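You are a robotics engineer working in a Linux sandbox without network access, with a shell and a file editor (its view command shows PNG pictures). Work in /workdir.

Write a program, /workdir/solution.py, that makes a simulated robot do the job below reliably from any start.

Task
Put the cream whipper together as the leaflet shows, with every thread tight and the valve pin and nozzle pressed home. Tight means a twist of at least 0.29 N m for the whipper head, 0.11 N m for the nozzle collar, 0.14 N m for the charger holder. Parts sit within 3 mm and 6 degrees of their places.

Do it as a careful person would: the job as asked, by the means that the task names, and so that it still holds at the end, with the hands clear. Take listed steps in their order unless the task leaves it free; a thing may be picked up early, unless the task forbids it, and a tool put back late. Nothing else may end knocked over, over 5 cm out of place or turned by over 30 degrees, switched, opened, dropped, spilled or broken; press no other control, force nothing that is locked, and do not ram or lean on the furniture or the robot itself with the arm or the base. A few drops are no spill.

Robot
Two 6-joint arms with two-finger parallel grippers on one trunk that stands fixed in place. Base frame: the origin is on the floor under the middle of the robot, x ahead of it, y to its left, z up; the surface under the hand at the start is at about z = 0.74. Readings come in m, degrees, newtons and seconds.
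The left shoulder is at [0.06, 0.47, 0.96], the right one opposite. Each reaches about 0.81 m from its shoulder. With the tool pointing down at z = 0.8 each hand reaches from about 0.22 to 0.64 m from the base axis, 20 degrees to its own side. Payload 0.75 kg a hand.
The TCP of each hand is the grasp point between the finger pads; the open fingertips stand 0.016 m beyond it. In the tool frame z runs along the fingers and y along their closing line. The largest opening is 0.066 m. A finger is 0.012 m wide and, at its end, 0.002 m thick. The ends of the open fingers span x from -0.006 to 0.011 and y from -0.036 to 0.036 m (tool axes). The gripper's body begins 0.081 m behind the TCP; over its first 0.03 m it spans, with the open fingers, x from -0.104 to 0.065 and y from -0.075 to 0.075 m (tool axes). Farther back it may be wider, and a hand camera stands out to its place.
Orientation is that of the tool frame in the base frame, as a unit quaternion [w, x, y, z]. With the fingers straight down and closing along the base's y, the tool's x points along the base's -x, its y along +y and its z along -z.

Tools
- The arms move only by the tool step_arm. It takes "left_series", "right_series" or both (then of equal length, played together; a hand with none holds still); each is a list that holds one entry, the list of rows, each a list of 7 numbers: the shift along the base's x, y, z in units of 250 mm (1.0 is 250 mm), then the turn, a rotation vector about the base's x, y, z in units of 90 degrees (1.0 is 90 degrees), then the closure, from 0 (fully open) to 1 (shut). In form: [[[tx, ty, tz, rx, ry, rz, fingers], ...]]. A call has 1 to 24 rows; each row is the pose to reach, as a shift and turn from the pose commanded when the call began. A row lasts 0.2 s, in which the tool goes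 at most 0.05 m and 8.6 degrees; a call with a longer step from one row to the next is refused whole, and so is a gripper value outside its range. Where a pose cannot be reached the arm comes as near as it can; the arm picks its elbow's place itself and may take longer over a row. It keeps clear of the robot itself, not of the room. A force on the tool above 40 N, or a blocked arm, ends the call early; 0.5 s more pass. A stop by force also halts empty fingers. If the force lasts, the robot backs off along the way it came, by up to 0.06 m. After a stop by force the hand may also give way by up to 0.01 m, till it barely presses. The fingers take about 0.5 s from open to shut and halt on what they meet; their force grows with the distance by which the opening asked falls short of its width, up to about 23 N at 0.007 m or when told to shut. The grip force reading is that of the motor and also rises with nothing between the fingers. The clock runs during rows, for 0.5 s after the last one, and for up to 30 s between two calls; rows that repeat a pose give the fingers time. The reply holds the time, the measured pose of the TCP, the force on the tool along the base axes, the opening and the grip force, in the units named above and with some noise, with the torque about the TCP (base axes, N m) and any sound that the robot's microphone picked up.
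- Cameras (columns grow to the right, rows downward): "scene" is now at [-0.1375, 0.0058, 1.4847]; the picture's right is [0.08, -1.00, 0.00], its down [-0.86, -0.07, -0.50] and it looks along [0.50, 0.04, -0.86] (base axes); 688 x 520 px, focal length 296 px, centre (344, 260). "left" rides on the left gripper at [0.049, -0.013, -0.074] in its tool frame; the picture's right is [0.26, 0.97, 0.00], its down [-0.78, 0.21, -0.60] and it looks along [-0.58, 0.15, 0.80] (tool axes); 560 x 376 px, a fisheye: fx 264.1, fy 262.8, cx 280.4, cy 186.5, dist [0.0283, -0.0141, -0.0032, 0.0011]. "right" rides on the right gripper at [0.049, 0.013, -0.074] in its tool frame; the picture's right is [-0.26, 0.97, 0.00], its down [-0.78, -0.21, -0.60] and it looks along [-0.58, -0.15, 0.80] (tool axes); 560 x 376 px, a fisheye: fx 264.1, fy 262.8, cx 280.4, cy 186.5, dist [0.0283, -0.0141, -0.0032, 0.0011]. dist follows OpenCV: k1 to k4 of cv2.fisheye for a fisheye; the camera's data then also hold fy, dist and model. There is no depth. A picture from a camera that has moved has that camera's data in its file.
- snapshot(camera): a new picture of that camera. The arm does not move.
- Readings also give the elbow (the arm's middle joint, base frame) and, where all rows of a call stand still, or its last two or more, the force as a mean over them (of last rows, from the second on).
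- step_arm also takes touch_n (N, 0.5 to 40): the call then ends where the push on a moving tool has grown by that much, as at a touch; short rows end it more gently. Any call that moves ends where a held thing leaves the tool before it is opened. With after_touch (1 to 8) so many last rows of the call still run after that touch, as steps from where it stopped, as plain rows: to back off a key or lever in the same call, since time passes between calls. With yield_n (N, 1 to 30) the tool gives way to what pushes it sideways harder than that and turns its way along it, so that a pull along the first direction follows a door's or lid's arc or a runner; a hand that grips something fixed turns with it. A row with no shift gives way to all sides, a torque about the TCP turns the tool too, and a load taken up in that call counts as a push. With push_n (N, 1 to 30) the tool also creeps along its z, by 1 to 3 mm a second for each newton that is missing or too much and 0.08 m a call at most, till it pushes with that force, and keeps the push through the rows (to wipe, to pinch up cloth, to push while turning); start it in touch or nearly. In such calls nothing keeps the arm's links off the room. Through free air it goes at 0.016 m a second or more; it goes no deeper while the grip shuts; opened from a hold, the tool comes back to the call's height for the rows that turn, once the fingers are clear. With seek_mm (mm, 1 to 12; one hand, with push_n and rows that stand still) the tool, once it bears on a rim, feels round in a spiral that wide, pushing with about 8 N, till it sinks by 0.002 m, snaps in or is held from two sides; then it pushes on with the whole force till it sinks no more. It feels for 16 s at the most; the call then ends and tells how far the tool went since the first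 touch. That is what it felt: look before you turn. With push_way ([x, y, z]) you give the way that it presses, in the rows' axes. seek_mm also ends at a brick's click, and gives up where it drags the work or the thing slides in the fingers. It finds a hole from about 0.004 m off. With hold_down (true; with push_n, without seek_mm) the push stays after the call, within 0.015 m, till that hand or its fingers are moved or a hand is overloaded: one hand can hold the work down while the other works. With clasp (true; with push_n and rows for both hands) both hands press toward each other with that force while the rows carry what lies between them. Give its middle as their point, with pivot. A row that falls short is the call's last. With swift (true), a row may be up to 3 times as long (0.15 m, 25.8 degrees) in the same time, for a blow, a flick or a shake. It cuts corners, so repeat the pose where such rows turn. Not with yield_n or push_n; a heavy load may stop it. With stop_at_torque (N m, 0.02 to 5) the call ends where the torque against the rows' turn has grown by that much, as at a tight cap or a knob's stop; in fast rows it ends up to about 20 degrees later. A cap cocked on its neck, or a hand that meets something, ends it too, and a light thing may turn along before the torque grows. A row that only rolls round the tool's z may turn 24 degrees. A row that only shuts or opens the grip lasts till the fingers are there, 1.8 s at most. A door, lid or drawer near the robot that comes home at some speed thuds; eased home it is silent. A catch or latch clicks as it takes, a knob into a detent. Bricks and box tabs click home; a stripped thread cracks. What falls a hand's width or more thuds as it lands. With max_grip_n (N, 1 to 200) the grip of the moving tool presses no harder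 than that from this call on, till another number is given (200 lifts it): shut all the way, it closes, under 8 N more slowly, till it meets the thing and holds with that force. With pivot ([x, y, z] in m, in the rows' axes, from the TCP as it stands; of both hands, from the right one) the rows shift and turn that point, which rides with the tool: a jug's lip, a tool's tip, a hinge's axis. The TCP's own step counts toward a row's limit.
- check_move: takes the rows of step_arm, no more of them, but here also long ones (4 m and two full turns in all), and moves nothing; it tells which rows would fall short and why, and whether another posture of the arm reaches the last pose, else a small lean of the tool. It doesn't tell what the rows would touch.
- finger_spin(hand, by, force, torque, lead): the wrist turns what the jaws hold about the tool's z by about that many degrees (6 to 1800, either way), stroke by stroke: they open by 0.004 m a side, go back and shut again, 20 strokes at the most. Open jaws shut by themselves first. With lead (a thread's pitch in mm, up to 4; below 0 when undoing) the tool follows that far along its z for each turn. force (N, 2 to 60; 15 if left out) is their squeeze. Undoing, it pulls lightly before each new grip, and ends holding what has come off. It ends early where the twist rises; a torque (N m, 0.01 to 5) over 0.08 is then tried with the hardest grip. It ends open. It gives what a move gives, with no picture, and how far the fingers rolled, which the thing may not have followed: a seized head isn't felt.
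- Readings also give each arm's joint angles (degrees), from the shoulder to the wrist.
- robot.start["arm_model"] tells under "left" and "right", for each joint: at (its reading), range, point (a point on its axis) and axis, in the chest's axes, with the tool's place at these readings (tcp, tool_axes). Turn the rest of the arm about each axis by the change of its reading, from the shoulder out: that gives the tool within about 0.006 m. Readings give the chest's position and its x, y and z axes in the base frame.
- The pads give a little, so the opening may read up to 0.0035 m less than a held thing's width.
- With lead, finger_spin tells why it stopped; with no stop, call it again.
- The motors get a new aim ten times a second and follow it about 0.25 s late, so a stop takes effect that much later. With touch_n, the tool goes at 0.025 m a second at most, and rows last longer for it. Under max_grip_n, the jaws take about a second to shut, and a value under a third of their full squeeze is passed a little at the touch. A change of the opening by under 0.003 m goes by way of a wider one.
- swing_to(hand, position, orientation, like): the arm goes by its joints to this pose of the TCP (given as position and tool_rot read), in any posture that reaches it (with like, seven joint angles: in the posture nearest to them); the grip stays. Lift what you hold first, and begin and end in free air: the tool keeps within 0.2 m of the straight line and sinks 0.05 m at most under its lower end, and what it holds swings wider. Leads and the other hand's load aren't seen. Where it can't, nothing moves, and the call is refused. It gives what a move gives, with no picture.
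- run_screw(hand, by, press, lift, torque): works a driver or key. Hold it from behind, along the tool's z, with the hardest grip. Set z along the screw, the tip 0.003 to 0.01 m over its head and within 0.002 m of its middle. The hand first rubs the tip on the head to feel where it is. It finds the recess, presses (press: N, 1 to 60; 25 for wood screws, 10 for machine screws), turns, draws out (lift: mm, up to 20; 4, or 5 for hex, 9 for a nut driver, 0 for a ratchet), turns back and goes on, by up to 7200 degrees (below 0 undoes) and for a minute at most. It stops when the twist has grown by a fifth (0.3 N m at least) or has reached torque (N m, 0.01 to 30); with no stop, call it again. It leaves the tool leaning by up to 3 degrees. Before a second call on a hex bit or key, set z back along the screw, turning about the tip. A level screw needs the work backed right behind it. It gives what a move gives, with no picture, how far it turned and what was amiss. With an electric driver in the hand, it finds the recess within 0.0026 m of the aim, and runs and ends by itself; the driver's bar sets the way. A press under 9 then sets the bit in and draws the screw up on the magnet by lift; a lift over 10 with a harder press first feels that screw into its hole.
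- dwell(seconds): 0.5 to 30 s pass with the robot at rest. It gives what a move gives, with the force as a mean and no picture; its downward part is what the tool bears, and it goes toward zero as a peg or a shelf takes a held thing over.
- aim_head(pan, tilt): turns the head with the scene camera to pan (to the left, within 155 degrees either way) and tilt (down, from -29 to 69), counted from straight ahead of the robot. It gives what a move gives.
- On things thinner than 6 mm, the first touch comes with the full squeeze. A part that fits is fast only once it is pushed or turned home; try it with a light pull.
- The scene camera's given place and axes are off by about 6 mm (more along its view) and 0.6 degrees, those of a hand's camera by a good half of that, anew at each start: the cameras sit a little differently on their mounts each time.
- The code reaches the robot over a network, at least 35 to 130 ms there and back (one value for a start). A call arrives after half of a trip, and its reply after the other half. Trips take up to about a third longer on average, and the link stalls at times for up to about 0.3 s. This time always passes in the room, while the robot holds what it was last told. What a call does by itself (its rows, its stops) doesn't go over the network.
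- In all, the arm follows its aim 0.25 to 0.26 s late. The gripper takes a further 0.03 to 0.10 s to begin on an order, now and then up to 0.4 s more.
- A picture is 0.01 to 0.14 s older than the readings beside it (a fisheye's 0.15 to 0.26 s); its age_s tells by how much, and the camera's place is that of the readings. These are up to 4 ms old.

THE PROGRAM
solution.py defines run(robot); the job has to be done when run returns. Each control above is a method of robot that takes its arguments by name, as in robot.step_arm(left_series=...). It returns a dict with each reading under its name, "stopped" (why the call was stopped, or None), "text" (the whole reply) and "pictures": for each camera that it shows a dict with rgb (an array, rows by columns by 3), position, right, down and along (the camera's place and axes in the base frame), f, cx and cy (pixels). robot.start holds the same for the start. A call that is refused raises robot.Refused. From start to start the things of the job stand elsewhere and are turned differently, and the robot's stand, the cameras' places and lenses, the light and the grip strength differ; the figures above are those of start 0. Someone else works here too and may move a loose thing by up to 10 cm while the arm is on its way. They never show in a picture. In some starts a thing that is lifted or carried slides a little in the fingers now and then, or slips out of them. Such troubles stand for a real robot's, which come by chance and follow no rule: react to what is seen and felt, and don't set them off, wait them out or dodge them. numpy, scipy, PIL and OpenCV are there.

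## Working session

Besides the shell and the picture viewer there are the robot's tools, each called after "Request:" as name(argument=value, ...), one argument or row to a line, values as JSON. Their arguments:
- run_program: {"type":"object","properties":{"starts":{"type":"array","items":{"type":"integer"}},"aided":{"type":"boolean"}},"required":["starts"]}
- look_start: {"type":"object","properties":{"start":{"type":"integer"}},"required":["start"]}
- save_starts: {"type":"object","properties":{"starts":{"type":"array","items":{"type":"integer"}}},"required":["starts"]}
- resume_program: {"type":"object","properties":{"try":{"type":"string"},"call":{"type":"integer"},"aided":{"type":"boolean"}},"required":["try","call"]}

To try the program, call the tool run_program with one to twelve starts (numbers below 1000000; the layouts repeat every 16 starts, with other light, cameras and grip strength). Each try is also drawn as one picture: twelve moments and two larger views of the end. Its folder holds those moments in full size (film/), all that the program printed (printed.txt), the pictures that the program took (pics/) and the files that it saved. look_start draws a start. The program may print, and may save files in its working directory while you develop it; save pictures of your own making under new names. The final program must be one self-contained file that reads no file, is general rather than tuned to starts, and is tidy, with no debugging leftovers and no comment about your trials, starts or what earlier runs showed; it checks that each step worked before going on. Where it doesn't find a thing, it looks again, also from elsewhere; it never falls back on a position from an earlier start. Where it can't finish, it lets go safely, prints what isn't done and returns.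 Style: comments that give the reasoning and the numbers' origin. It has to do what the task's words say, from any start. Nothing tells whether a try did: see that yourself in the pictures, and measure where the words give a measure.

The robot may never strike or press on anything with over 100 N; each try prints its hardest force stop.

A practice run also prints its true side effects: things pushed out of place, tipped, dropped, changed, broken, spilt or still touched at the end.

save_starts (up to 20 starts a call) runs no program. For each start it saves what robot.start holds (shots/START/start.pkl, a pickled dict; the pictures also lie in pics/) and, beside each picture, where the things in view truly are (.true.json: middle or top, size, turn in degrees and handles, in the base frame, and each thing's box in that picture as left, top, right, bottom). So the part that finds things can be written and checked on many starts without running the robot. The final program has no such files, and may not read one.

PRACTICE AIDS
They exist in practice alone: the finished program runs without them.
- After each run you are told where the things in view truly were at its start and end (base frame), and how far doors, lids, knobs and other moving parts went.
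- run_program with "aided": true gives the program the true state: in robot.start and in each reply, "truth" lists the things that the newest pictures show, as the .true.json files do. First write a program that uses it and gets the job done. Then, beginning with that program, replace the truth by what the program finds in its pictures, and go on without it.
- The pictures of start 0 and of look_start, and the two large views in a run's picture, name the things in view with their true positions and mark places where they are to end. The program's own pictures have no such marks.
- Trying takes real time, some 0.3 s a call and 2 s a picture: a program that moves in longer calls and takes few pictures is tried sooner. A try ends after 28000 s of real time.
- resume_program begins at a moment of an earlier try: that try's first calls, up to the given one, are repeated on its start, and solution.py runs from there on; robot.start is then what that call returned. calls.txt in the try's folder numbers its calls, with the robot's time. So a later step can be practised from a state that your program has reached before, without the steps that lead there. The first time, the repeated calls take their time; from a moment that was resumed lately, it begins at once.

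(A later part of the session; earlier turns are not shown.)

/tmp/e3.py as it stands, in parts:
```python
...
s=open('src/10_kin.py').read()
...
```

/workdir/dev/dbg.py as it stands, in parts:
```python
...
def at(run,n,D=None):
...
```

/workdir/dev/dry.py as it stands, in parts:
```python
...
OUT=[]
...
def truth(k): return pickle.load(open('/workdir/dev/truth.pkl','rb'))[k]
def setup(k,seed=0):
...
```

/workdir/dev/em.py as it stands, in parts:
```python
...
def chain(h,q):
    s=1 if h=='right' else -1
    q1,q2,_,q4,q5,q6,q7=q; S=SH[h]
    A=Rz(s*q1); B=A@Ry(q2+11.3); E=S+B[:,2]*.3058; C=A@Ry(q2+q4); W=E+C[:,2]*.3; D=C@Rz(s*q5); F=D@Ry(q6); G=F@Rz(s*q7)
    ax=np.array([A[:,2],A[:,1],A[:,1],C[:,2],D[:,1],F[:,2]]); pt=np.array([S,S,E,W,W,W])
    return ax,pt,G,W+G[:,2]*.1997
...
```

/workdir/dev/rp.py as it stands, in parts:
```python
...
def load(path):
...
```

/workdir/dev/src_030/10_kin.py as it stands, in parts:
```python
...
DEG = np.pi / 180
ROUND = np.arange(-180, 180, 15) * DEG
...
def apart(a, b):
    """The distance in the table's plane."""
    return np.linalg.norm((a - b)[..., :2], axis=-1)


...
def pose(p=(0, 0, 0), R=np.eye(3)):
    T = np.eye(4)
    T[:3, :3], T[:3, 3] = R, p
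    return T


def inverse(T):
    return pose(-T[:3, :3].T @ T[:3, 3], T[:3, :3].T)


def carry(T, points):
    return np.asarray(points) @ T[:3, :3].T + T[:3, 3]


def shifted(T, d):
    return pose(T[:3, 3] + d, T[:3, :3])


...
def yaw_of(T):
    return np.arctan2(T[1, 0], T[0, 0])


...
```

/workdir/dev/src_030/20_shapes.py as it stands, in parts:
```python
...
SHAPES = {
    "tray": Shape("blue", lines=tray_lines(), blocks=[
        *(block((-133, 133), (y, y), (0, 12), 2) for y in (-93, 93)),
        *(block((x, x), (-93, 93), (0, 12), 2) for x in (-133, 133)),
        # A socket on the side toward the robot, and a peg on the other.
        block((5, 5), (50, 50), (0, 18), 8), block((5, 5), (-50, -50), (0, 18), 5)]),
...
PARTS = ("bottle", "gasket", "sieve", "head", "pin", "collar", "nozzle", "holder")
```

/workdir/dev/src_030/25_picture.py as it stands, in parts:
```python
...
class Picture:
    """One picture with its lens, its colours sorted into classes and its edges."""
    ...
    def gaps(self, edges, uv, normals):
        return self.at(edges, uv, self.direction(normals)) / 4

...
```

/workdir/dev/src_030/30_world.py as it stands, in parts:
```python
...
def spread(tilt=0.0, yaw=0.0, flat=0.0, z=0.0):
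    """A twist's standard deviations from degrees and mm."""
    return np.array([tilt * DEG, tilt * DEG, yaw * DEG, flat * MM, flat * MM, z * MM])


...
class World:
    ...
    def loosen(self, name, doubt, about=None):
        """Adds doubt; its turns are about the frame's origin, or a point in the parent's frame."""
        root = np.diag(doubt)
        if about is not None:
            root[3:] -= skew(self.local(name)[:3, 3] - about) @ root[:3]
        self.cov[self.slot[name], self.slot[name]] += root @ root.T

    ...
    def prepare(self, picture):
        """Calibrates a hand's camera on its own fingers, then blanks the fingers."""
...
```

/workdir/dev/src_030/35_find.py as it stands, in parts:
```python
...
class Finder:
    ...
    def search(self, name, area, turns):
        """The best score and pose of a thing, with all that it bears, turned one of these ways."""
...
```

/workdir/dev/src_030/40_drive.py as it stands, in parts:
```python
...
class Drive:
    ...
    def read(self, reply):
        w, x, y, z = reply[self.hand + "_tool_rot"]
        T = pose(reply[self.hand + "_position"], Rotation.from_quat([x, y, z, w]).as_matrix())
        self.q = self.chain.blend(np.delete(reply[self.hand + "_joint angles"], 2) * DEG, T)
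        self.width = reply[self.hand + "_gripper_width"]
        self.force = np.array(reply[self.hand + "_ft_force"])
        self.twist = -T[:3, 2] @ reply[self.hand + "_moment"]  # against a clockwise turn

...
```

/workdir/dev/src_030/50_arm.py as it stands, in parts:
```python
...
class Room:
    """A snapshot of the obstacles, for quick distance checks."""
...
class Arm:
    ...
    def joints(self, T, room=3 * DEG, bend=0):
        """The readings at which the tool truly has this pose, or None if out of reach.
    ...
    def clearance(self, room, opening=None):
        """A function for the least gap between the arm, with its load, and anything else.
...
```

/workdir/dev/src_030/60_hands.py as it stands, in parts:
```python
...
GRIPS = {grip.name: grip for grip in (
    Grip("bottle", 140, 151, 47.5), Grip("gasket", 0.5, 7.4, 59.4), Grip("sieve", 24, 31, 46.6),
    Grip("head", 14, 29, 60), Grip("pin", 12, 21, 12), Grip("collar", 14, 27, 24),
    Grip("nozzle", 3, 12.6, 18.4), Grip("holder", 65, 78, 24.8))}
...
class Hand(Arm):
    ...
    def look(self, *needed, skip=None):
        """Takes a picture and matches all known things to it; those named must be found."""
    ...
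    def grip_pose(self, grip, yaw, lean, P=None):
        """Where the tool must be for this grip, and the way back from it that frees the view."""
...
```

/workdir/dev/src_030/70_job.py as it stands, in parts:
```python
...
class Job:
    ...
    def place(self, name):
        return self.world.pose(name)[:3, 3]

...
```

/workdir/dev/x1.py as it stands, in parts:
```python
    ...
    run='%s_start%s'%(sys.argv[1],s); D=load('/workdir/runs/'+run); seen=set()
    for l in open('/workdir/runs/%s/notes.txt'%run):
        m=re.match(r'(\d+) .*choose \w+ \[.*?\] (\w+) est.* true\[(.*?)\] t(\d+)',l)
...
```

```bash
cd /workdir/dev; cat dbg.py; cat hook.py; cat e0.py; cat dry.py; tail -30 ../runs/030_start85/notes.txt
```

```text
# offline: Job with the state of a run just before snapshot call n (1-based count as in notes)
exec(open('/workdir/dev/sv.py').read().replace("exec(open('/workdir/dev/rp.py').read())","exec(open('/workdir/dev/rp.py').read().replace('[1-4]*','[1-7]*'))"))
def at(run,n,D=None):
    D=D or load('/workdir/runs/'+run); J=Job(types.SimpleNamespace(start=D['start'])); L=D['log']
    k=n-1
    while L[k]['world'] is None: k-=1
    e=L[k]; restore(J.world,e['world'])
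    for h,d in J.link.drives.items():
        for f in L[:k+1][::-1]:
            if 'left_position' in f['r']: d.read(f['r']); break
        d.closure=e['closure'][h]; d.aim=e['aim'][h]
    S=D['extra'].get('surveys'); J.front=S[0]['front'] if S else None
    c=e['a']['camera']; p=Picture(c,e['r']['pictures'][c]); p.rgb=e['r']['pictures'][c]['rgb']; J.world.prepare(p)
    return D,J,J.world,p
def calls(D,a,b,h='right'):
    for k in range(a-1,b):
        e=D['log'][k]; r=e['r']
        if e['tool']=='snapshot': print(k+1,'snap',e['a']['camera']); continue
        s=e['a'].get(h+'_series')
        print(k+1,e['tool'][:5],len(s[0]) if s else '-',(np.array(r[h+'_position'])*1000).round(1),(e['q'][h]/DEG).round(2),'a-q',((e['aim'][h]-e['q'][h])/DEG).round(2),'F',r[h+'_ft_force'],'w',r[h+'_gripper_width'],r.get('stopped') or '')


# ---- practice hook (never in the final file)
import pickle, time as _time, traceback, functools, os
np.set_printoptions(precision=2,suppress=True,linewidth=200)
LOG=[]; WORLD=[]; LEARN=[]
NAMES=dict(bottle='whipper bottle',gasket='neck gasket',sieve='neck sieve',head='whipper head',pin='valve pin',collar='nozzle collar',nozzle='piping nozzle',holder='charger holder',tray='cream whipper parts tray',leaflet='cream whipper leaflet')
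_call0=Link.call; _PICS=open('pics.bin','wb')
def _state():
    if not WORLD: return None
    W=WORLD[0]; return dict(x=W.x.copy(),cov=W.cov.astype(np.float32),base=dict(W.base),parent=dict(W.parent),last=dict(W.last))
_T00=_time.time(); LIMIT=115*60
class Late(BaseException): pass
def _call(self,tool,**a):
    if _time.time()-_T00>LIMIT: raise Late()
    st=_state() if tool=='snapshot' else None
    r=_call0(self,tool,**a)
    if tool=='snapshot': pickle.dump((len(LOG),r['pictures'],st),_PICS); st=None
    LOG.append(dict(tool=tool,a=a,r={k:v for k,v in r.items() if k!='pictures'},q={h:d.q.copy() for h,d in self.drives.items()},closure={h:d.closure for h,d in self.drives.items()},aim={h:d.aim.copy() for h,d in self.drives.items()},world=st))
    if r.get('heard'): note('HEARD',r['heard'])
    if r.get('stopped') and 'torque grew' not in r['stopped']: note('STOP',r['stopped'][:120])
    return r
Link.call=_call
_init0=World.__init__
def _init(self,*a): _init0(self,*a); WORLD[:]=[self]
World.__init__=_init
EXTRA={}
def dump(robot): _PICS.flush(); pickle.dump(dict(start=robot.start,log=LOG,world=_state(),learn=LEARN,extra=EXTRA),open('log.pkl','wb'))
def tpose(k,t):
    R=rot_z(t['yaw']*DEG); c=np.array([*t['centre'][:2],t['foot_top_z'][0]-TABLE_Z])
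    if k=='head': c=c-R@[0,.003,0]
    if k=='leaflet': c[2]=0
    return pose(c,R)
_NOTE=open('notes.txt','w')
def note(*a): print(len(LOG),'%ds %dm'%(_time.process_time(),(_time.time()-_T00)/60),*a,file=_NOTE,flush=True)
_run0=run
def main(robot): _run0(robot)
def run(robot):
    try: main(robot)
    except Late: note('LATE'); print('LATE')
    except Exception as e: note(traceback.format_exc()); print('CRASH',repr(e)[:200])
    finally: dump(robot)
def tr(name):
    for e in LOG[::-1]:
        for t in e['r'].get('truth',[]) or []:
            if t['name']==NAMES[name]: return t
def tstr(n):
    t=tr(n); W=WORLD[0]; s=n
    if n in W.parent:
        P=W.pose(n); c=carry(P,SHAPES[n].middle); s+=' est%s t%d'%((c*1000).round().astype(int),np.arccos(np.clip(P[2,2],-1,1))/DEG)+(' y%d'%(yaw_of(P)/DEG) if n=='head' else '')
    if t: s+=' true%s t%d y%d'%((np.array(t['centre'])*1000).round().astype(int),t['tilt'],t['yaw'])
    return s
def wrap_(cls,fn,before=None,after=None):
    f=getattr(cls,fn)
    @functools.wraps(f)
    def g(self,*a,**k):
        if before: before(self,*a,**k)
        r=f(self,*a,**k)
        if after: after(self,r,*a,**k)
        return r
    setattr(cls,fn,g)
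_T0=Trouble.__init__
def _T(self,*a):
    _T0(self,*a)
    if 'finds no view' not in a[0]: note('TROUBLE',a[0][:150],'@',' '.join(f.name for f in traceback.extract_stack()[-9:-1] if f.name not in('g','run','main','do','<module>')))
Trouble.__init__=_T
SH={}
wrap_(World,'fit',after=lambda s,r,p,n:r and SH.__setitem__(n[:3],round(float(r),2)))
wrap_(Hand,'look',lambda s,*n,**k:SH.clear(),lambda s,r,*n,**k:note('  look',s.hand[0],' '.join('%s%s %.2f'%('*'*any(k==m[:3] for m in n),k,v) for k,v in SH.items())))
FS=[]
wrap_(World,'fit',after=lambda s,r,p,n:FS.append(r))
wrap_(World,'choose',lambda s,*a:FS.clear(),lambda s,r,p,n,*a:note('  choose',r,np.sort(FS)[::-1][:3],tstr(n)))
wrap_(Drive,'learn',lambda s,o,w,t:LEARN.append((len(LOG),s.hand,o.copy(),w.copy(),t,s.friction.copy())))
wrap_(Job,'mount',lambda s,n:note('=====',n),lambda s,r,n:note('DONE',n,'h %.1f'%(s.height(n)*1000),tstr(n),'|',tstr('bottle')))
wrap_(Job,'survey',lambda s:note('survey'),lambda s,r:[note('  ',tstr(n)) for n in s.world.things()])
def _ident(f,names,area,last):
    EXTRA.setdefault('surveys',[]).append(dict(n=len(LOG),poses=[p.pose.copy() for p in f.pictures],world=_state(),front=area[0][0]-.035,names=names))
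wrap_(Finder,'identify',_ident)
wrap_(Finder,'search',after=lambda s,r,n,a,t:note('  search',n,len(t),round(float(r[0]),2)))
wrap_(Job,'relocate',lambda s,n,sp:note('relocate',n),lambda s,r,n,sp:note('relocated',r,tstr(n)))
wrap_(Hand,'take',lambda s,g,w:note('take',s.hand,g.name,(np.array(w)/DEG).round()),lambda s,r,g,w:r and note('  taken w %.1f miss %s'%(s.drive.width*1000,(carry(inverse(s.pose()),s.grip_pose(g,*w)[0][:3,3])*1000).round(1))))
wrap_(Hand,'lift',after=lambda s,r:note('  lifted',(twist_between(np.eye(4),s.world.local(s.held.name))[3:]*1000).round(1),'axis',s.world.local(s.held.name)[:3,2]))
wrap_(Hand,'lower',after=lambda s,r,P:note('  lowered left %.1f'%(r*1000),'F',s.drive.force))
wrap_(Hand,'hold',lambda s:note('hold'),lambda s,r:note('  held w %.1f'%(s.drive.width*1000),(carry(inverse(s.pose()),s.world.pose('bottle')[:3,3]+WAIST.middle)*1000).round(1),tstr('bottle')))
wrap_(Job,'attach',lambda s,n:note('  attach',n,(carry(inverse(s.world.pose(SEATS[n].base)),s.world.pose(n)[:3,3])*1000).round(1),tstr(n)))
def _off(s,r,n,rim,lead):
    b=SEATS[n].base; d=carry(inverse(s.world.pose(b)),s.world.pose(n)[:3,3])-[SEATS[n].aside,0,rim]
    note('  passes',r,(s.world.pose(b)[:3,:3]@d*1000).round(1),'F',s.right.drive.force,'lead',lead*1000,tstr(n).split('true')[-1])
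wrap_(Job,'passes',after=_off)
TW=[]
wrap_(Drive,'roll',after=lambda s,r,*a,**k:TW.append('%d:%.2f'%(s.q[5]/DEG,s.twist)))
wrap_(Job,'stroke',lambda s,*a:TW.clear(),lambda s,r,n,*a:note('  stroke',r,' '.join(TW),'F',s.right.drive.force,tstr(n).split('true')[-1]))
wrap_(Job,'tighten',lambda s,*a:TW.clear(),lambda s,r,n:note('  tighten',r,' '.join(TW)))
wrap_(Hand,'rewind',after=lambda s,r,a:note('  rewound w %.1f h %.1f'%(s.drive.width*1000,(inverse(s.world.pose(s.world.parent[s.held.name]))@s.world.pose(s.held.name))[2,3]*1000),(carry(inverse(s.pose()),carry(s.world.pose(s.held.name),s.held.middle))*1000).round(1)))
wrap_(Job,'press',after=lambda s,r,n:note('  pressed',r,'F',s.right.drive.force))

# kinematics-only dry run of the planning on saved layouts
exec(open('/workdir/dev/dbg.py').read())
import json,traceback
EV=[]; DK=[]
def _follow(s,path,*a,**k):
    if a and abs(a[0]-PACE*.6)<1e-9: z=[s.chain.forward(q)[:3,3] for q in path]; OUT.append('h%d/%d'%(1000*(max(p[2] for p in z)-z[0][2])+25,100*np.linalg.norm(np.diff(z,axis=0),axis=1).sum()))
    s.q=np.array(path[-1]); EV.append(('m',s.hand,np.array(path)))
    for q in np.array(path)[::2]:
        _,j,T=s.chain.frames(q); P=np.vstack([carry(T,SKIN),T[:3,3],j[3]-[.02,0,.02]]); DK.append((P[:,::2]-DECK).max(1).min())
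Drive.follow=_follow
def _swing(s,q): s.q=np.array(q)
Drive.swing=_swing
Drive.bear=lambda s,*a:None
def _roll(s,a,*b,**k): s.q=s.q+np.eye(6)[5]*a
Drive.roll=_roll
def _grip(s,o,**k): s.width=max(o,.001)
Drive.grip=_grip
def _feel(s): s.drive.width=s.held.width
Hand.feel=_feel; Hand.look=lambda s,*a,**k:None; Hand.examine=lambda s,n:True
def _stroke(s,n,*a):
    s.right.drive.q[5]=145*DEG; s.world.base[n]=s.world.base[n]@pose(R=rot_z(s.world.random.uniform(0,6.28))); s.sink(n,.002); return s.height(n)<SEATS[n].home+1e-4
Job.stroke=_stroke; Job.tighten=lambda s,n:True; Job.survey=lambda s:None
def _press(s,n): s.sink(n,1)
Job.press=_press
OUT=[]
_rel=Job.relocate
def rel(s,n,sp): 
    r=_rel(s,n,sp); r and OUT.append(n[:3]+('I' if s.world.pose(n)[2,2]<-.9 else 'L' if s.world.pose(n)[2,2]<.9 else '')); return r
Job.relocate=rel
def truth(k): return pickle.load(open('/workdir/dev/truth.pkl','rb'))[k]
def setup(k,seed=0):
    st=pickle.load(open('/workdir/shots/%d/start.pkl'%k,'rb')); J=Job(types.SimpleNamespace(start=st)); W=J.world; T=truth(k); rng=np.random.default_rng(seed*100+k)
    for h in HANDS: W.x[W.slot[h+' joints']]=rng.normal(size=6)*[1,1,1,2.5,2,3]*DEG*(seed>0)
    W.put('tray','table',tpose('tray',T['tray'])@pose([0,0,-tpose('tray',T['tray'])[2,3]],rot_z(np.pi)),spread())
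    for n in ('leaflet',)+PARTS:
        t=T[n]
        P=tpose(n,t) if t['tilt']<45 or n=='leaflet' else SHAPES[n].resting(np.r_[t['centre'][:2],0],rot_z(t['yaw']*DEG-np.pi/2)@rot_y(np.pi/2))
        W.stand(n,P,0)
    J.front=[.249,.227,.271,.217,.221,.25,.259,.25,.26,.236,.25,.267,.243,.25,.226,.223][k]
    return J,rng
def scatter(J,rng,n,R,near=None,far=.1):
    W=J.world
    for _ in range(2000):
        c=(near if near is not None else W.pose(n)[:3,3])*[1,1,0]+np.r_[rng.uniform(-far,far,2),0]
        P=SHAPES[n].resting(c+UP*W.ground(c),R)
        pts=carry(W.pose('table')@P,SHAPES[n].hull); 
        if c[0]>J.front+.04 and Room(W,'left',W.riders(n)).distances(np.vstack([pts,pts.mean(0)])).min()>.008: W.stand(n,P,0); return
def go(J,hook=None):
    OUT.clear(); DK.clear(); t0=time.time(); J.left.park(); J.right.park()
    try:
        for n in SEATS:
            if hook: hook(n)
            J.mount(n)
            if n=='gasket': OUT.append(str(J.world.pose('bottle')[:2,3].round(2)))
        J.free_hands(); r='ok'
    except Trouble as e: r='FAIL %s %s bot %s: %s @ %s'%(n,J.world.pose(n)[:3,3].round(3),J.world.pose('bottle')[:2,3].round(3),e,' '.join(f.name for f in traceback.extract_tb(e.__traceback__)[1:]))
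    return '%s | %s | %.0fs deck %.0f'%(r,' '.join(OUT),time.time()-t0,min(DK)*1000)
if __name__=='__main__':
    mode,seed=sys.argv[1],int(sys.argv[2])
    for k in map(int,sys.argv[3:]):
        J,rng=setup(k,seed); tag=''; hook=None
        if mode=='move':
            for n in rng.choice(PARTS,2): scatter(J,rng,n,J.world.pose(n)[:3,:3])
        if mode=='bottle':
            who=PARTS[1+(k+seed)%7]; tag=who
            def hook(n):
                if n==who: scatter(J,rng,'bottle',J.world.pose('bottle')[:3,:3],far=.07)
        if mode=='drop':
            who=PARTS[(k+seed)%8]; R=[np.eye(3)] [0] if who=='gasket' else TUMBLED[0] if who=='head' or (who=='sieve' and rng.random()<.5) else TUMBLED[rng.integers(1,25)]; tag=who
            def hook(n):
                if n==who or (who=='bottle' and n=='gasket'): scatter(J,rng,who,R,J.world.pose('bottle')[:3,3],.16)
        print(k,tag,go(J,hook),flush=True)
650 191s 56m survey
676 198s 57m    tray est[417 124 746] t0 true[410 130 749] t0 y-90
676 198s 57m    leaflet est[662 -54 867] t0 true[636 -44 873] t0 y-93
676 198s 57m    bottle est[316 -47 815] t0 true[311 -43 816] t0 y151
676 198s 57m    gasket est[316 -47 874] t0 true[311 -43 874] t0 y-124
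676 198s 57m    sieve est[316 -47 883] t0 true[310 -42 884] t0 y-132
676 198s 57m    head est[315 -46 900] t0 y121 true[308 -44 900] t0 y103
676 198s 57m    pin est[323 -58 922] t0 true[316 -65 923] t1 y108
676 198s 57m    collar est[321 -58 929] t0 true[314 -57 930] t0 y-91
676 198s 57m    nozzle est[484   2 758] t0 true[479   9 759] t0 y72
676 198s 57m    holder est[525 234 782] t0 true[519 241 783] t0 y-92
676 198s 57m ===== nozzle
676 198s 57m relocate nozzle
676 200s 57m relocated False nozzle est[484   2 758] t0 true[479   9 759] t0 y72
676 200s 57m TROUBLE neither hand can move the nozzle @ mount fetch shift
680 200s 57m survey
706 207s 58m    tray est[417 124 746] t0 true[410 130 749] t0 y-90
706 207s 58m    leaflet est[662 -54 867] t0 true[636 -44 873] t0 y-93
706 207s 58m    bottle est[316 -47 815] t0 true[311 -43 816] t0 y151
706 207s 58m    gasket est[316 -47 874] t0 true[311 -43 874] t0 y-124
706 207s 58m    sieve est[316 -47 883] t0 true[310 -42 884] t0 y-132
706 207s 58m    head est[315 -46 900] t0 y121 true[308 -44 900] t0 y103
706 207s 58m    pin est[323 -58 923] t0 true[316 -65 923] t1 y108
706 207s 58m    collar est[321 -58 929] t0 true[314 -57 930] t0 y-91
706 207s 58m    nozzle est[484   2 758] t0 true[479   9 759] t0 y72
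706 207s 58m    holder est[525 234 782] t0 true[519 241 783] t0 y-92
706 207s 58m ===== nozzle
706 207s 58m relocate nozzle
706 208s 58m relocated False nozzle est[484   2 758] t0 true[479   9 759] t0 y72
706 208s 58m TROUBLE neither hand can move the nozzle @ mount fetch shift
```

```bash
cd /workdir/dev; export OMP_NUM_THREADS=1 OPENBLAS_NUM_THREADS=1; grep -n "nozzle" ../runs/030_start85/notes.txt | head -12; cat > /tmp/a85.py <<'E'
exec(open('/workdir/dev/dbg.py').read())
D,J,W,p=at('030_start85',676)
g=GRIPS['nozzle']; P=W.pose('nozzle')
print('nozzle in tray',carry(inverse(W.pose('tray')),P[:3,3])*1000, 'tray yaw',yaw_of(W.pose('tray'))/DEG)
print('reach',apart(P[:3,3],J.right.chain.shoulder),apart(P[:3,3],J.left.chain.shoulder))
for hand in J.hands:
  room=Room(W,hand.hand,gripped='nozzle'); gaps=[hand.clearance(room,w) for w in (g.width,g.opening)]
  for lean in (0,-15,15,-30,30,-45):
    out=[]
    for yaw in ROUND:
        T,back=hand.grip_pose(g,yaw,lean*DEG)
        js=[hand.joints(shifted(T,s),8*DEG) for s in (0,back/2,back,-.04*T[:3,2])]
        out.append('-' if any(q is None for q in js) else '%.1f'%(1000*min(gaps[0](js[0]),*map(gaps[1],js))))
    print(hand.hand,lean,' '.join(out))
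E
python3 /tmp/a85.py; ls ../runs/030_start85/ ../runs/030_start85/film | head -40
```

```text
5:30 18s 2m   search nozzle 1 0.49
18:30 29s 3m    nozzle est[486   1 760] t0 true[479   9 759] t0 y72
209:488 150s 48m ===== nozzle
210:488 150s 48m relocate nozzle
211:488 151s 48m relocated False nozzle est[484   2 759] t0 true[479   9 759] t0 y72
212:488 151s 48m TROUBLE neither hand can move the nozzle @ mount fetch shift
222:522 159s 49m    nozzle est[484   2 759] t0 true[479   9 759] t0 y72
224:522 159s 49m ===== nozzle
225:522 159s 49m relocate nozzle
226:522 160s 49m relocated False nozzle est[484   2 759] t0 true[479   9 759] t0 y72
227:522 160s 49m TROUBLE neither hand can move the nozzle @ mount fetch shift
237:552 167s 51m    nozzle est[484   2 758] t0 true[479   9 759] t0 y72
../runs/030_start85/:
calls.txt
film
film.png
log.pkl
notes.txt
pics
pics.bin
printed.txt
solution.py

../runs/030_start85/film:
00_0s.png
01_40s.png
02_108s.png
03_157s.png
04_243s.png
05_345s.png
06_530s.png
07_726s.png
08_897s.png
09_1030s.png
10_1198s.png
11_1353s.pngTraceback (most recent call last):
  File "/tmp/a85.py", line 3, in <module>
    g=GRIPS['nozzle']; P=W.pose('nozzle')
                         ~~~~~~^^^^^^^^^^
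  File "/workdir/dev/src/30_world.py", line 64, in pose
    return self.frame(name)[0]
           ~~~~~~~~~~^^^^^^
  File "/workdir/dev/src/30_world.py", line 57, in frame
    above, J = self.frame(self.parent[name])
                          ~~~~~~~~~~~^^^^^^
KeyError: 'nozzle'
```

```bash
cd /workdir/dev; export OMP_NUM_THREADS=1 OPENBLAS_NUM_THREADS=1; sed -i "s/at('030_start85',676)/at('030_start85',495)/" /tmp/a85.py; python3 /tmp/a85.py || (sed -i "s/at('030_start85',495)/at('030_start85',488)/" /tmp/a85.py; python3 /tmp/a85.py)
```

```text
nozzle in tray [-121.08  -68.76    4.  ] tray yaw 89.16754925959472
reach 0.6343308549990916 0.6317660725824689
right 0 - - - - - - - - - - - - - - - - - - - - - - - -
right -15 - - - - - - - - - - - - - - - - - - - - - - - -
right 15 - - - - - - - - - - - - - - - - - - - - - - - -
right -30 - - - - - - - - - - - - - -24.7 -6.9 0.0 0.0 0.0 0.0 - - - - -
right 30 - -26.4 -8.0 - 0.0 0.0 0.0 - - - - - - - - - - - - - - - - -
right -45 - - - - - - - - - - - - -38.8 -47.0 - - - 0.0 0.0 - - - - -
left 0 - - - - - - - - - - - - - - - - - - - - - - - -
left -15 - - - - - - - - - 0.0 - - - - - - - - - - - - - -
left 15 - - - - - - - - - - - - - - - - - - - - - - - -
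left -30 - - - - - - 0.2 0.0 0.0 0.0 0.0 0.0 0.0 - - - - - - - - - - -
left 30 0.0 - - - - - - - - - - - - - - - - - 0.0 0.0 0.0 0.0 0.0 0.0
left -45 - - - - - - 0.1 0.0 - - - 0.0 -18.7 - - - - - - - - - - -
```

View /workdir/runs/030_start85/film.png

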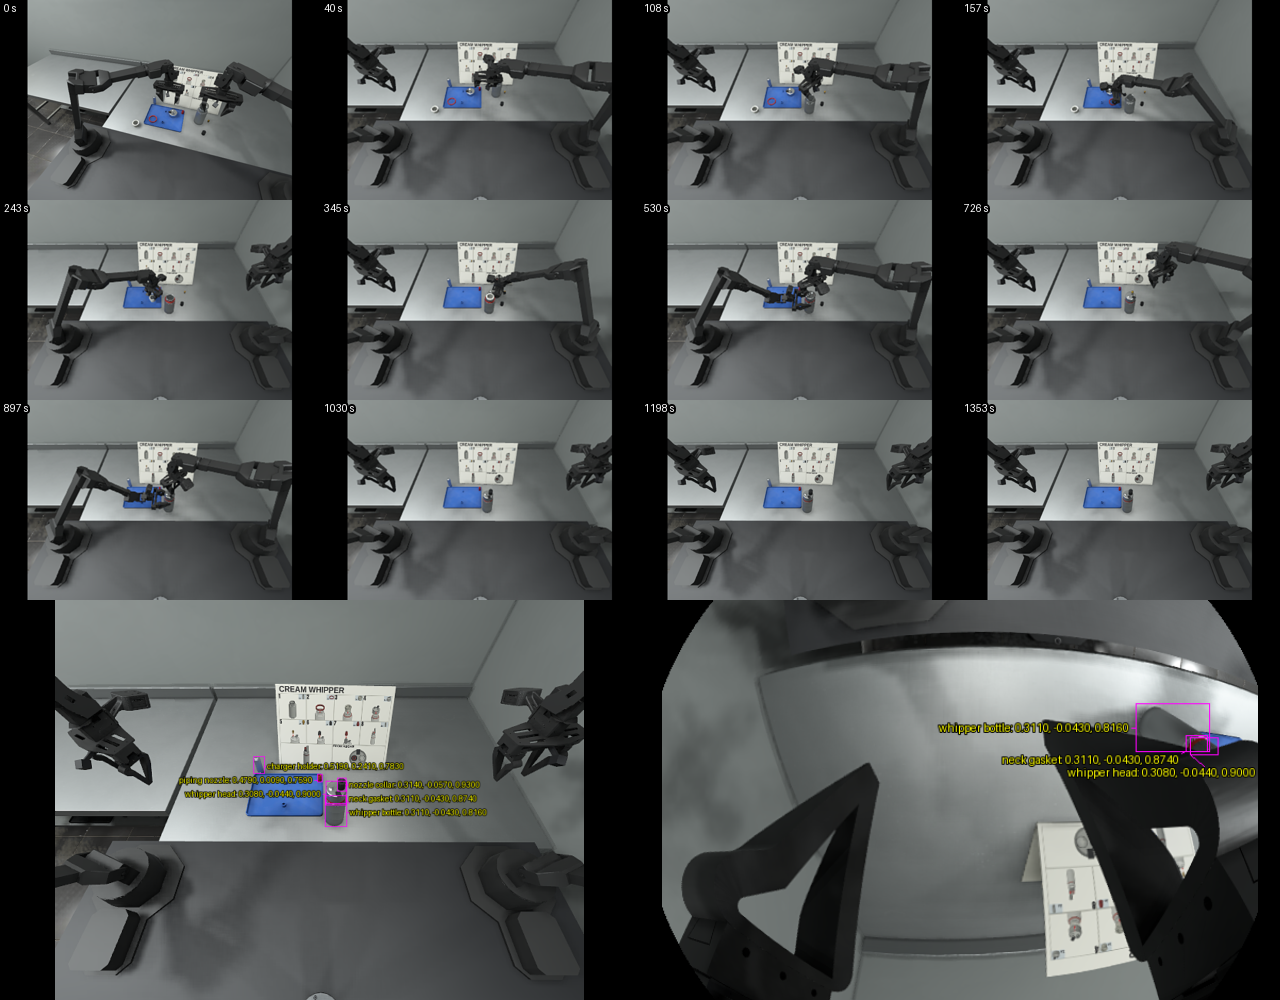

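```bash
cd /workdir/dev; export OMP_NUM_THREADS=1 OPENBLAS_NUM_THREADS=1; cat > /tmp/a2.py <<'E'
exec(open('/workdir/dev/dry.py').read().split("if __name__")[0])
for k in range(16):
    J,rng=setup(k,0); W=J.world; s=[]
    for n in PARTS:
        c=carry(inverse(W.pose('tray')),carry(W.pose(n),SHAPES[n].middle))[:2]*1000
        gap=np.array([131,91])-abs(c)-SHAPES[n].radius*1000
        out=abs(c)-[135,95]-SHAPES[n].radius*1000
        reach=min(apart(W.pose(n)[:3,3],h.chain.shoulder) for h in J.hands)
        if (abs(c)<[135,95]).all(): s.append('%s in %d/%d r%.2f'%(n[:3],*gap,reach))
        elif out.max()<15: s.append('%s OUT %d r%.2f'%(n[:3],out.max(),reach))
    print(k,' | '.join(s))
print(truth(5)['nozzle']['centre'])
E
python3 /tmp/a2.py; grep -n "bottle" ../runs/030_start85/notes.txt | head -5 | cut -c1-160
```

```text
0 sie in 1/6 r0.50 | hea in 43/6 r0.42 | col in 26/4 r0.50
1 gas in 57/19 r0.43 | sie in 17/19 r0.47 | hea in 9/32 r0.57
2 gas in 21/21 r0.51 | sie in 28/9 r0.58
3 gas in 32/41 r0.57 | sie in 38/17 r0.48 | noz in 60/55 r0.53 | hol OUT 0 r0.38
4 gas in 56/0 r0.41 | hea OUT 12 r0.51 | pin OUT 4 r0.52 | noz in 58/71 r0.46
5 gas in 21/21 r0.40 | hea in 47/26 r0.55 | noz in 0/12 r0.62 | hol OUT 1 r0.51
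6 gas in 4/41 r0.43 | noz in 118/42 r0.53
7 sie in 71/15 r0.43 | pin OUT 2 r0.47 | noz OUT 5 r0.50
8 hea in 10/8 r0.65 | noz in 29/20 r0.57
9 gas in 21/21 r0.40 | hea in 46/17 r0.56
10 gas in 32/17 r0.50 | hea in 26/36 r0.56 | col in 12/41 r0.54
11 hea in 97/26 r0.55
12 gas in 49/42 r0.47 | sie in 57/7 r0.57 | col in 8/4 r0.47
13 hea in 22/38 r0.38 | pin in 103/13 r0.49 | noz in 103/4 r0.42
14 gas in 43/51 r0.40 | sie OUT 1 r0.26 | hea in 0/46 r0.51 | col in 0/21 r0.48
15 gas in 41/33 r0.47 | sie OUT -1 r0.39 | hea in 37/15 r0.56 | col in 32/16 r0.51
[0.479, 0.009, 0.759]
2:30 16s 2m   search bottle 1 0.47
12:30 29s 3m    bottle est[ 443 -119  817] t0 true[ 438 -112  816] t0 y180
21:30 29s 3m relocate bottle
22:30 30s 3m take right bottle [30.  0.]
24:32 31s 3m   choose True [0.92] bottle est[ 443 -118  816] t0 true[ 438 -112  816] t0 y180
```

```bash
cd /workdir/dev; grep -n -B3 -A28 "===== holder" ../runs/030_start80/notes.txt | cut -c1-200 | head -90
```

```text
289-661 200s 53m   pressed True F [-0.2 -0.6  9. ]
290-666 201s 54m   look r rig 1.00 hea 0.73 *noz 0.97 col 0.83
291-666 201s 54m DONE nozzle h 27.7 nozzle est[ 397 -133  951] t0 true[ 390 -129  955] t0 y32 | bottle est[ 403 -145  814] t0 true[ 397 -141  816] t0 y65
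292:666 201s 54m ===== holder
293-666 201s 54m relocate holder
294-667 202s 54m take left holder [-30. -15.]
295-669 202s 54m   look l lef 1.00
296-669 202s 54m   choose True [0.93] holder est[623 205 782] t0 true[612 210 783] t0 y-116
297-672 203s 54m   look l *hol 0.94
298-676 203s 54m   taken w 23.8 miss [ 0.1 -0.5 -0.4]
299-678 203s 54m   look l *hol 0.94
300-678 203s 54m   lifted [18.3 -1.2 77.8] axis [-0.26  0.02 -0.97]
301-680 204s 54m   look l hea 0.93 gas 0.33 bot 0.77 *hol 0.96 tra 0.93
302-684 204s 54m   lowered left 1.5 F [-3.7  5.2  6. ]
303-689 205s 55m   look l lef 1.00 hea 0.76 gas 0.51 bot 0.71 col 0.38 tra 0.82
304-689 205s 55m   choose True [0.86] holder est[379 -20 782] t0 true[372 -18 783] t0 y-142
305-690 205s 55m relocated True holder est[379 -20 782] t0 true[372 -18 783] t0 y-142
306-690 205s 55m take right holder [75.  0.]
307-692 206s 55m   look r rig 1.00 gas 0.44 bot 0.78 tra 0.98
308-692 206s 55m   choose True [0.93] holder est[381 -21 782] t0 true[372 -18 783] t0 y-142
309-695 207s 55m   look r bot 0.93 *hol 0.96 tra 0.97
310-702 207s 55m   taken w 23.5 miss [-0.2  0.3  0.1]
311-704 207s 55m   look r bot 0.90 *hol 0.92 tra 0.96
312-704 207s 55m   lifted [-0.8  0.4 81.7] axis [ 0.02 -0.   -1.  ]
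313-707 210s 56m   look r *hea 0.77 gas 0.29 *hol 0.89 noz 0.88 col 0.82 bot 0.68 tra 0.88
314-709 210s 56m   look r *hea 0.76 gas 0.21 *hol 0.92 noz 0.87 col 0.97 bot 0.79 tra 0.93
315-712 211s 56m   look r *hea 0.74 gas 0.24 *hol 0.97 noz 0.82 col 0.94 bot 0.80 tra 0.92
316-712 211s 56m   passes True [-0.2  0.5 -3.3] F [-0.7 -0.8  0.7] lead [0. 0. 0.] [ 407 -154  965] t1 y8
317-713 211s 56m   lowered left -1.7 F [7.5 6.6 1.7]
318-714 212s 56m   look r hea 0.81 gas 0.42 *hol 0.92 noz 0.89 col 0.94 bot 0.86 tra 0.87
319-714 212s 56m   attach holder [15.9 -0.1 36.9] holder est[ 412 -159  957] t0 true[ 407 -155  961] t0 y9
320-720 212s 57m   stroke False -64:0.06 25:-0.03 115:0.04 144:0.02 F [-1.  -2.2  0.6] [ 410 -152  960] t1 y76
--
335-785 222s 62m    collar est[ 412 -131  929] t0 true[ 417 -123  930] t0 y-68
336-785 222s 62m    nozzle est[ 412 -131  953] t0 true[ 417 -123  955] t0 y-16
337-785 222s 62m    holder est[ 430 -153  955] t0 true[ 409 -152  961] t0 y-114
338:785 222s 62m ===== holder
339-785 223s 62m take right holder [15.  0.]
340-788 224s 63m   look r rig 1.00 hea 0.59 *hol 0.90 noz 0.26 col 0.32 bot 0.16 tra 0.95
341-791 224s 63m   look r hea 0.43 *hol 0.90 col 0.33 bot 0.31 tra 0.89
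342-797 224s 63m   taken w 23.7 miss [ 0.8 -0.  -1.9]
343-803 225s 64m   stroke False -68:0.04 21:0.05 111:0.03 144:0.05 F [ 0.4 -0.4  8.6] [ 408 -153  959] t0 y-66
344-805 225s 64m hold
345-809 225s 64m   look l lef 1.00 *bot 0.96 gas 0.78 hea 0.83 col 0.36 hol 0.93 noz 0.17
346-815 226s 65m   look l lef 0.99 *bot 1.00 gas 0.41 hea 0.87 col 0.07 noz 0.25
347-819 226s 65m   held w 64.5 [ 0.6 -0.4  4.9] bottle est[ 416 -144  814] t0 true[ 414 -138  816] t0 y14
348-824 227s 66m   look r hea 0.57 gas 0.12 noz 0.08 *hol 0.92 col 0.42 bot 0.56 tra 0.35
349-826 227s 66m   rewound w 23.0 h 36.3 [ 0.4 -0.5 10.5]
350-832 227s 68m   stroke False -74:0.02 15:0.05 105:0.08 145:0.05 F [-0.5 -1.5  0.3] [ 410 -156  958] t1 y76
351-837 228s 68m   look r hea 0.51 noz 0.06 *hol 0.91 col 0.46 bot 0.51 tra 0.41
352-839 228s 68m   rewound w 23.7 h 35.4 [-0.4 -0.2  9.9]
353-845 228s 70m   stroke False -75:0.01 14:0.06 105:0.06 145:0.05 F [2.1 2.5 1.5] [ 412 -153  957] t0 y122
354-850 229s 70m   look r hea 0.43 *hol 0.89 col 0.45 bot 0.47 tra 0.37
355-853 229s 71m   rewound w 23.9 h 34.3 [ 0.2 -0.1 10.3]
356-859 229s 72m   stroke False -74:0.02 15:0.07 106:0.04 144:0.02 F [0.9 0.6 2.4] [ 411 -154  955] t0 y177
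357-864 230s 73m   look r hea 0.52 noz 0.09 *hol 0.92 col 0.36 bot 0.57 tra 0.46
358-866 230s 73m   rewound w 23.3 h 32.4 [-0.2  0.  10.4]
359-871 230s 74m   stroke True -74:0.03 14:0.06 36:-0.18 F [2.6 2.  2.7] [ 412 -153  954] t0 y-29
360-878 230s 75m   tighten True 36:-0.02 36:0.22 37:0.21 39:0.24 40:0.24 41:0.29 42:0.02
361-891 232s 76m   look r rig 1.00 hea 0.48 col 0.59 *hol 0.92 bot 0.34 tra 0.93
362-891 232s 76m DONE holder h 35.6 holder est[ 418 -157  955] t0 true[ 412 -153  954] t0 y-35 | bottle est[ 409 -144  814] t0 true[ 417 -138  816] t0 y14
```

```bash
cd /workdir/dev; export OMP_NUM_THREADS=1 OPENBLAS_NUM_THREADS=1; cat /tmp/tb.py; python3 /tmp/tb.py 2>&1 | cut -c1-220 | head -50
```

```text
import glob,re,pickle,numpy as np
N=dict(collar='nozzle collar',holder='charger holder')
for d in sorted(glob.glob('/workdir/runs/029_*')+glob.glob('/workdir/runs/030_*')):
    L=pickle.load(open(d+'/log.pkl','rb'))['log']; cur=None; a=None
    def tr(n,name):
        for e in L[:n][::-1]:
            for t in e['r'].get('truth') or []:
                if t['name']==name: return t
    for l in open(d+'/notes.txt'):
        m=re.match(r'(\d+) \S+ \S+ +lifted (.*)',l)
        if m: lifted=m[2]
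        m=re.match(r'(\d+) \S+ \S+ +attach (\w+)',l)
        if m and m[2] in('collar','holder'): a=int(m[1]); cur=m[2]
        m=re.match(r'(\d+) \S+ \S+ hold$',l.strip())
        if m and a:
            b=int(m[1]); t0=tr(a,'whipper bottle'); out=[]
            for k in range(a+2,b-1):
                t=tr(k,'whipper bottle'); out.append('%d/F%.0f/z%d'%((t['yaw']-t0['yaw']+180)%360-180,L[k-1]['r']['right_ft_force'][2],tr(k,N[cur])['centre'][2]*1000))
            if abs((t['yaw']-t0['yaw']+180)%360-180)>5 or d[-2:] in ('81','82'): print(d[-2:],cur[:3],' '.join(out),lifted[:50])
            a=None
71 col 0/F16/z935 -1/F11/z935 -3/F11/z935 -9/F9/z934 -9/F13/z934 [ 1.7  0.1 31.9] axis [ 0. -0. -1.]
73 col 0/F8/z935 -8/F5/z935 -9/F3/z934 -11/F7/z934 -16/F4/z934 [-1.1  0.  30.2] axis [ 0. -0. -1.]
74 col -1/F9/z935 -6/F4/z935 -7/F1/z934 -10/F1/z934 -10/F8/z934 [ 1.3  0.1 31.5] axis [ 0. -0. -1.]
74 hol 0/F0/z961 -16/F0/z961 -23/F10/z960 -25/F2/z960 -25/F-2/z960 [-1.5  0.6 80.4] axis [-0.   -0.01 -1.  ]
76 hol 0/F4/z961 -17/F3/z961 -18/F4/z960 -22/F4/z960 -24/F1/z960 [-0.7  0.1 80.6] axis [-0.01 -0.   -1.  ]
77 hol 0/F12/z961 -4/F4/z961 -6/F5/z960 -7/F6/z960 -7/F2/z960 [-0.2  0.7 81.2] axis [ 0.   -0.01 -1.  ]
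80 hol 0/F6/z961 -30/F5/z961 -39/F0/z960 -45/F3/z960 -45/F1/z960 [-0.8  0.4 81.7] axis [ 0.02 -0.   -1.  ]
81 col 0/F10/z935 -1/F8/z935 -2/F6/z934 -3/F7/z934 -3/F5/z934 [-0.4  0.1 30. ] axis [ 0.   -0.01 -1.  ]
81 hol 0/F8/z961 -1/F11/z960 -1/F8/z960 -1/F9/z960 -1/F10/z960 [ 1.1 -0.2 80.8] axis [-0.01 -0.   -1.  ]
82 col 0/F7/z935 0/F9/z935 -1/F11/z934 -1/F10/z934 -1/F10/z934 [ 0.8 -0.1 29.9] axis [-0.  0. -1.]
82 hol 0/F11/z961 -1/F3/z961 -1/F4/z960 -2/F8/z960 -2/F5/z960 [ 0.3 -0.4 79.7] axis [-0.01  0.   -1.  ]
85 col 0/F2/z935 -18/F6/z935 -25/F2/z934 -26/F3/z934 -28/F3/z934 [-0.3 -0.  29.3] axis [ 0.  0. -1.]
86 col 0/F9/z935 -11/F3/z935 -12/F3/z934 -13/F0/z934 -13/F3/z934 [ 0.5  0.  30.1] axis [-0. -0. -1.]
88 col 0/F9/z935 -7/F5/z935 -10/F4/z934 -10/F4/z934 -11/F6/z934 [-0.5 -0.2 30.4] axis [-0.    0.01 -1.  ]
89 hol -1/F6/z961 -3/F9/z961 -4/F6/z960 -5/F2/z960 -6/F10/z960 [-0.1 -0.6 80.9] axis [-0.01  0.01 -1.  ]
```

```bash
cd /workdir/dev; export OMP_NUM_THREADS=1 OPENBLAS_NUM_THREADS=1; sed -n 320,334p ../runs/030_start80/notes.txt | cut -c1-200; cat > /tmp/c80.py <<'E'
exec(open('/workdir/dev/dbg.py').read())
import re
def replay(run,name,sd):
    notes=open('/workdir/runs/%s/notes.txt'%run).read().split('\n')
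    i=[k for k,l in enumerate(notes) if re.search('attach '+name,l)][0]
    h=[int(l.split()[0]) for l in notes[i:] if l.endswith(' hold')][0]
    D=load('/workdir/runs/'+run); L=D['log']
    sn=[k for k in range(h,len(L)) if L[k]['tool']=='snapshot'][:3]
    out=[]
    for s in sd:
        D,J,W,p=at(run,sn[0]+1,D)
        if s: W.loosen('bottle',spread(0,s,0,0),J.place(name))
        for j,k in enumerate(sn):
            e=L[k]; c=e['a']['camera']
            for hh,d in J.link.drives.items():
                for f in L[:k+1][::-1]:
                    if 'left_position' in f['r']: d.read(f['r']); break
                d.closure=e['closure'][hh]
            hand=J.left if c=='left' else J.right
            def snap():
                p=Picture(c,e['r']['pictures'][c]); W.prepare(p); return p
            hand.snapshot=snap
            if j==2: 
                if c=='right': break
            try: hand.look('bottle' if c=='left' else name); r=''
            except Trouble as t: r='T'
            if j==1:
                for f in L[:sn[1]+1][::-1]:
                    if 'left_position' in f['r']: J.right.drive.read(f['r']); break
                off=carry(inverse(J.right.pose()),carry(W.pose(name),GRIPS[name].middle))[:2]*1000
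                t=[t for f in L[:k+1] for t in f['r'].get('truth') or [] if t['name']=='whipper head'][-1]
                out.append('sd%d off %s yaw err %.0f %s'%(s,off.round(1),(yaw_of(W.pose('head'))/DEG-t['yaw']+180)%360-180,r))
    print(run,name,' | '.join(out),flush=True)
for run,name in [('030_start80','holder'),('030_start85','collar'),('030_start76','holder'),('030_start81','holder'),('030_start82','collar'),('030_start86','collar'),('030_start88','collar'),('030_start89','holder'),('030_start81','head')]:
    replay(run,name,(0,10,20))
E
python3 /tmp/c80.py
```

```text
720 212s 57m   stroke False -64:0.06 25:-0.03 115:0.04 144:0.02 F [-1.  -2.2  0.6] [ 410 -152  960] t1 y76
722 212s 57m hold
726 212s 58m   look l lef 1.00 *bot 0.26 gas 0.14 hea 0.34 col 0.70 hol 1.00 noz 0.05
732 213s 58m   look l lef 1.00 *bot 0.98 gas 0.18 hea 0.38 col 0.52
737 213s 59m   held w 64.4 [ 0.1 -0.5  5.2] bottle est[ 418 -141  814] t0 true[ 414 -135  816] t1 y20
742 214s 59m   look r hea 0.68 gas 0.32 *hol 0.58 noz 0.31 col 0.34 bot 0.37 tra 0.35
745 214s 60m TROUBLE the holder is not in the grip @ mount screw regrip rewind shut feel
759 216s 61m survey
785 222s 62m    tray est[472 175 745] t0 true[460 180 749] t0 y-90
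785 222s 62m    leaflet est[711 -82 866] t0 true[704 -85 873] t0 y-98
785 222s 62m    bottle est[ 420 -142  814] t0 true[ 413 -136  816] t0 y17
785 222s 62m    gasket est[ 421 -141  872] t0 true[ 414 -137  874] t0 y-161
785 222s 62m    sieve est[ 420 -141  882] t0 true[ 400 -137  884] t0 y-5
785 222s 62m    head est[ 420 -142  899] t0 y-53 true[ 416 -137  900] t0 y-106
785 222s 62m    pin est[ 412 -131  922] t0 true[ 417 -123  924] t0 y86
030_start80 holder sd0 off [ 3.5 -1.4] yaw err 46  | sd10 off [ 0.8 -1.3] yaw err -1  | sd20 off [ 1.3 -1.3] yaw err -2 
030_start85 collar sd0 off [3.2 6.4] yaw err 30  | sd10 off [-1.4 -1.1] yaw err -2  | sd20 off [-0.5  1.9] yaw err 13 
030_start76 holder sd0 off [-2.5 -4.7] yaw err 16  | sd10 off [-2.4 -5.3] yaw err 17  | sd20 off [-2.1 -6.4] yaw err 24 
030_start81 holder sd0 off [ 3.1 -1. ] yaw err 1  | sd10 off [ 3.4 -1.3] yaw err -5  | sd20 off [ 3.3 -1.3] yaw err -5 
030_start82 collar sd0 off [0.9 0.1] yaw err 1  | sd10 off [0.7 0.2] yaw err 2  | sd20 off [0.8 0.3] yaw err 2 
030_start86 collar sd0 off [0.4 0.9] yaw err 11  | sd10 off [0.3 0.6] yaw err 9  | sd20 off [0.3 0.7] yaw err 9 
030_start88 collar sd0 off [-3.3 -1.7] yaw err 10  | sd10 off [-4.9 -3.1] yaw err 21  | sd20 off [-4.9 -3.1] yaw err 21 
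030_start89 holder sd0 off [-0.4 -1.9] yaw err 2  | sd10 off [ 0.1 -2.9] yaw err 7  | sd20 off [ 0.1 -3. ] yaw err 6 
030_start81 head sd0 off [-0.4  0.1] yaw err -9  | sd10 off [-0.4  0. ] yaw err -4  | sd20 off [-0.4  0.1] yaw err -3 
```

```bash
cd /workdir/dev; export OMP_NUM_THREADS=1 OPENBLAS_NUM_THREADS=1; cat > /tmp/c81.py <<'E'
exec(open('/workdir/dev/dbg.py').read())
import re
def replay(run,name,sd):
    notes=open('/workdir/runs/%s/notes.txt'%run).read().split('\n')
    i=[k for k,l in enumerate(notes) if re.search('attach '+name,l)][0]
    h=[int(l.split()[0]) for l in notes[i:] if l.endswith(' hold')][0]
    D=load('/workdir/runs/'+run); L=D['log']
    sn=[k for k in range(h,len(L)) if L[k]['tool']=='snapshot']
    k=[k for k in sn if L[k]['a']['camera']=='right'][0]
    out=[]
    for s in sd:
        D,J,W,p=at(run,sn[0]+1,D)
        if s: W.loosen('bottle',spread(0,s,0,0),J.place(name))
        e=L[k]; c='right'
        for hh,d in J.link.drives.items():
            for f in L[:k+1][::-1]:
                if 'left_position' in f['r']: d.read(f['r']); break
            d.closure=e['closure'][hh]
        def snap():
            p=Picture(c,e['r']['pictures'][c]); W.prepare(p); return p
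        J.right.snapshot=snap
        try: J.right.look(name); r=''
        except Trouble as t: r='T'
        t=[t for f in L[:k+1] for t in f['r'].get('truth') or [] if t['name']=='whipper head'][-1]
        out.append('sd%d yaw err %.0f %s'%(s,(yaw_of(W.pose('head'))/DEG-t['yaw']+180)%360-180,r))
    print(run,name,' | '.join(out),flush=True)
for run,name in [('030_start80','holder'),('030_start85','collar'),('030_start76','holder'),('030_start81','holder'),('030_start82','collar'),('030_start86','collar'),('030_start88','collar'),('030_start89','holder'),('030_start77','holder'),('029_start74','holder'),('029_start73','collar')]:
    replay(run,name,(0,10,15,25))
E
python3 /tmp/c81.py
```

```text
030_start80 holder sd0 yaw err 45  | sd10 yaw err 52  | sd15 yaw err 52  | sd25 yaw err 52 
030_start85 collar sd0 yaw err 28  | sd10 yaw err 31  | sd15 yaw err 16  | sd25 yaw err 6 
030_start76 holder sd0 yaw err 20  | sd10 yaw err 31  | sd15 yaw err 33  | sd25 yaw err 35 
030_start81 holder sd0 yaw err 1  | sd10 yaw err 1  | sd15 yaw err 0  | sd25 yaw err 0 
030_start82 collar sd0 yaw err 0  | sd10 yaw err 1  | sd15 yaw err -0  | sd25 yaw err 3 
030_start86 collar sd0 yaw err 12  | sd10 yaw err 3  | sd15 yaw err 3  | sd25 yaw err 3 
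030_start88 collar sd0 yaw err 9  | sd10 yaw err 1  | sd15 yaw err 1  | sd25 yaw err 1 
030_start89 holder sd0 yaw err 6  | sd10 yaw err 7  | sd15 yaw err 3  | sd25 yaw err 7 
030_start77 holder sd0 yaw err 6  | sd10 yaw err 1  | sd15 yaw err 1  | sd25 yaw err 1 
029_start74 holder sd0 yaw err 28  | sd10 yaw err 20  | sd15 yaw err 21  | sd25 yaw err 23 
029_start73 collar sd0 yaw err 17  | sd10 yaw err 1  | sd15 yaw err 1  | sd25 yaw err 1 
```

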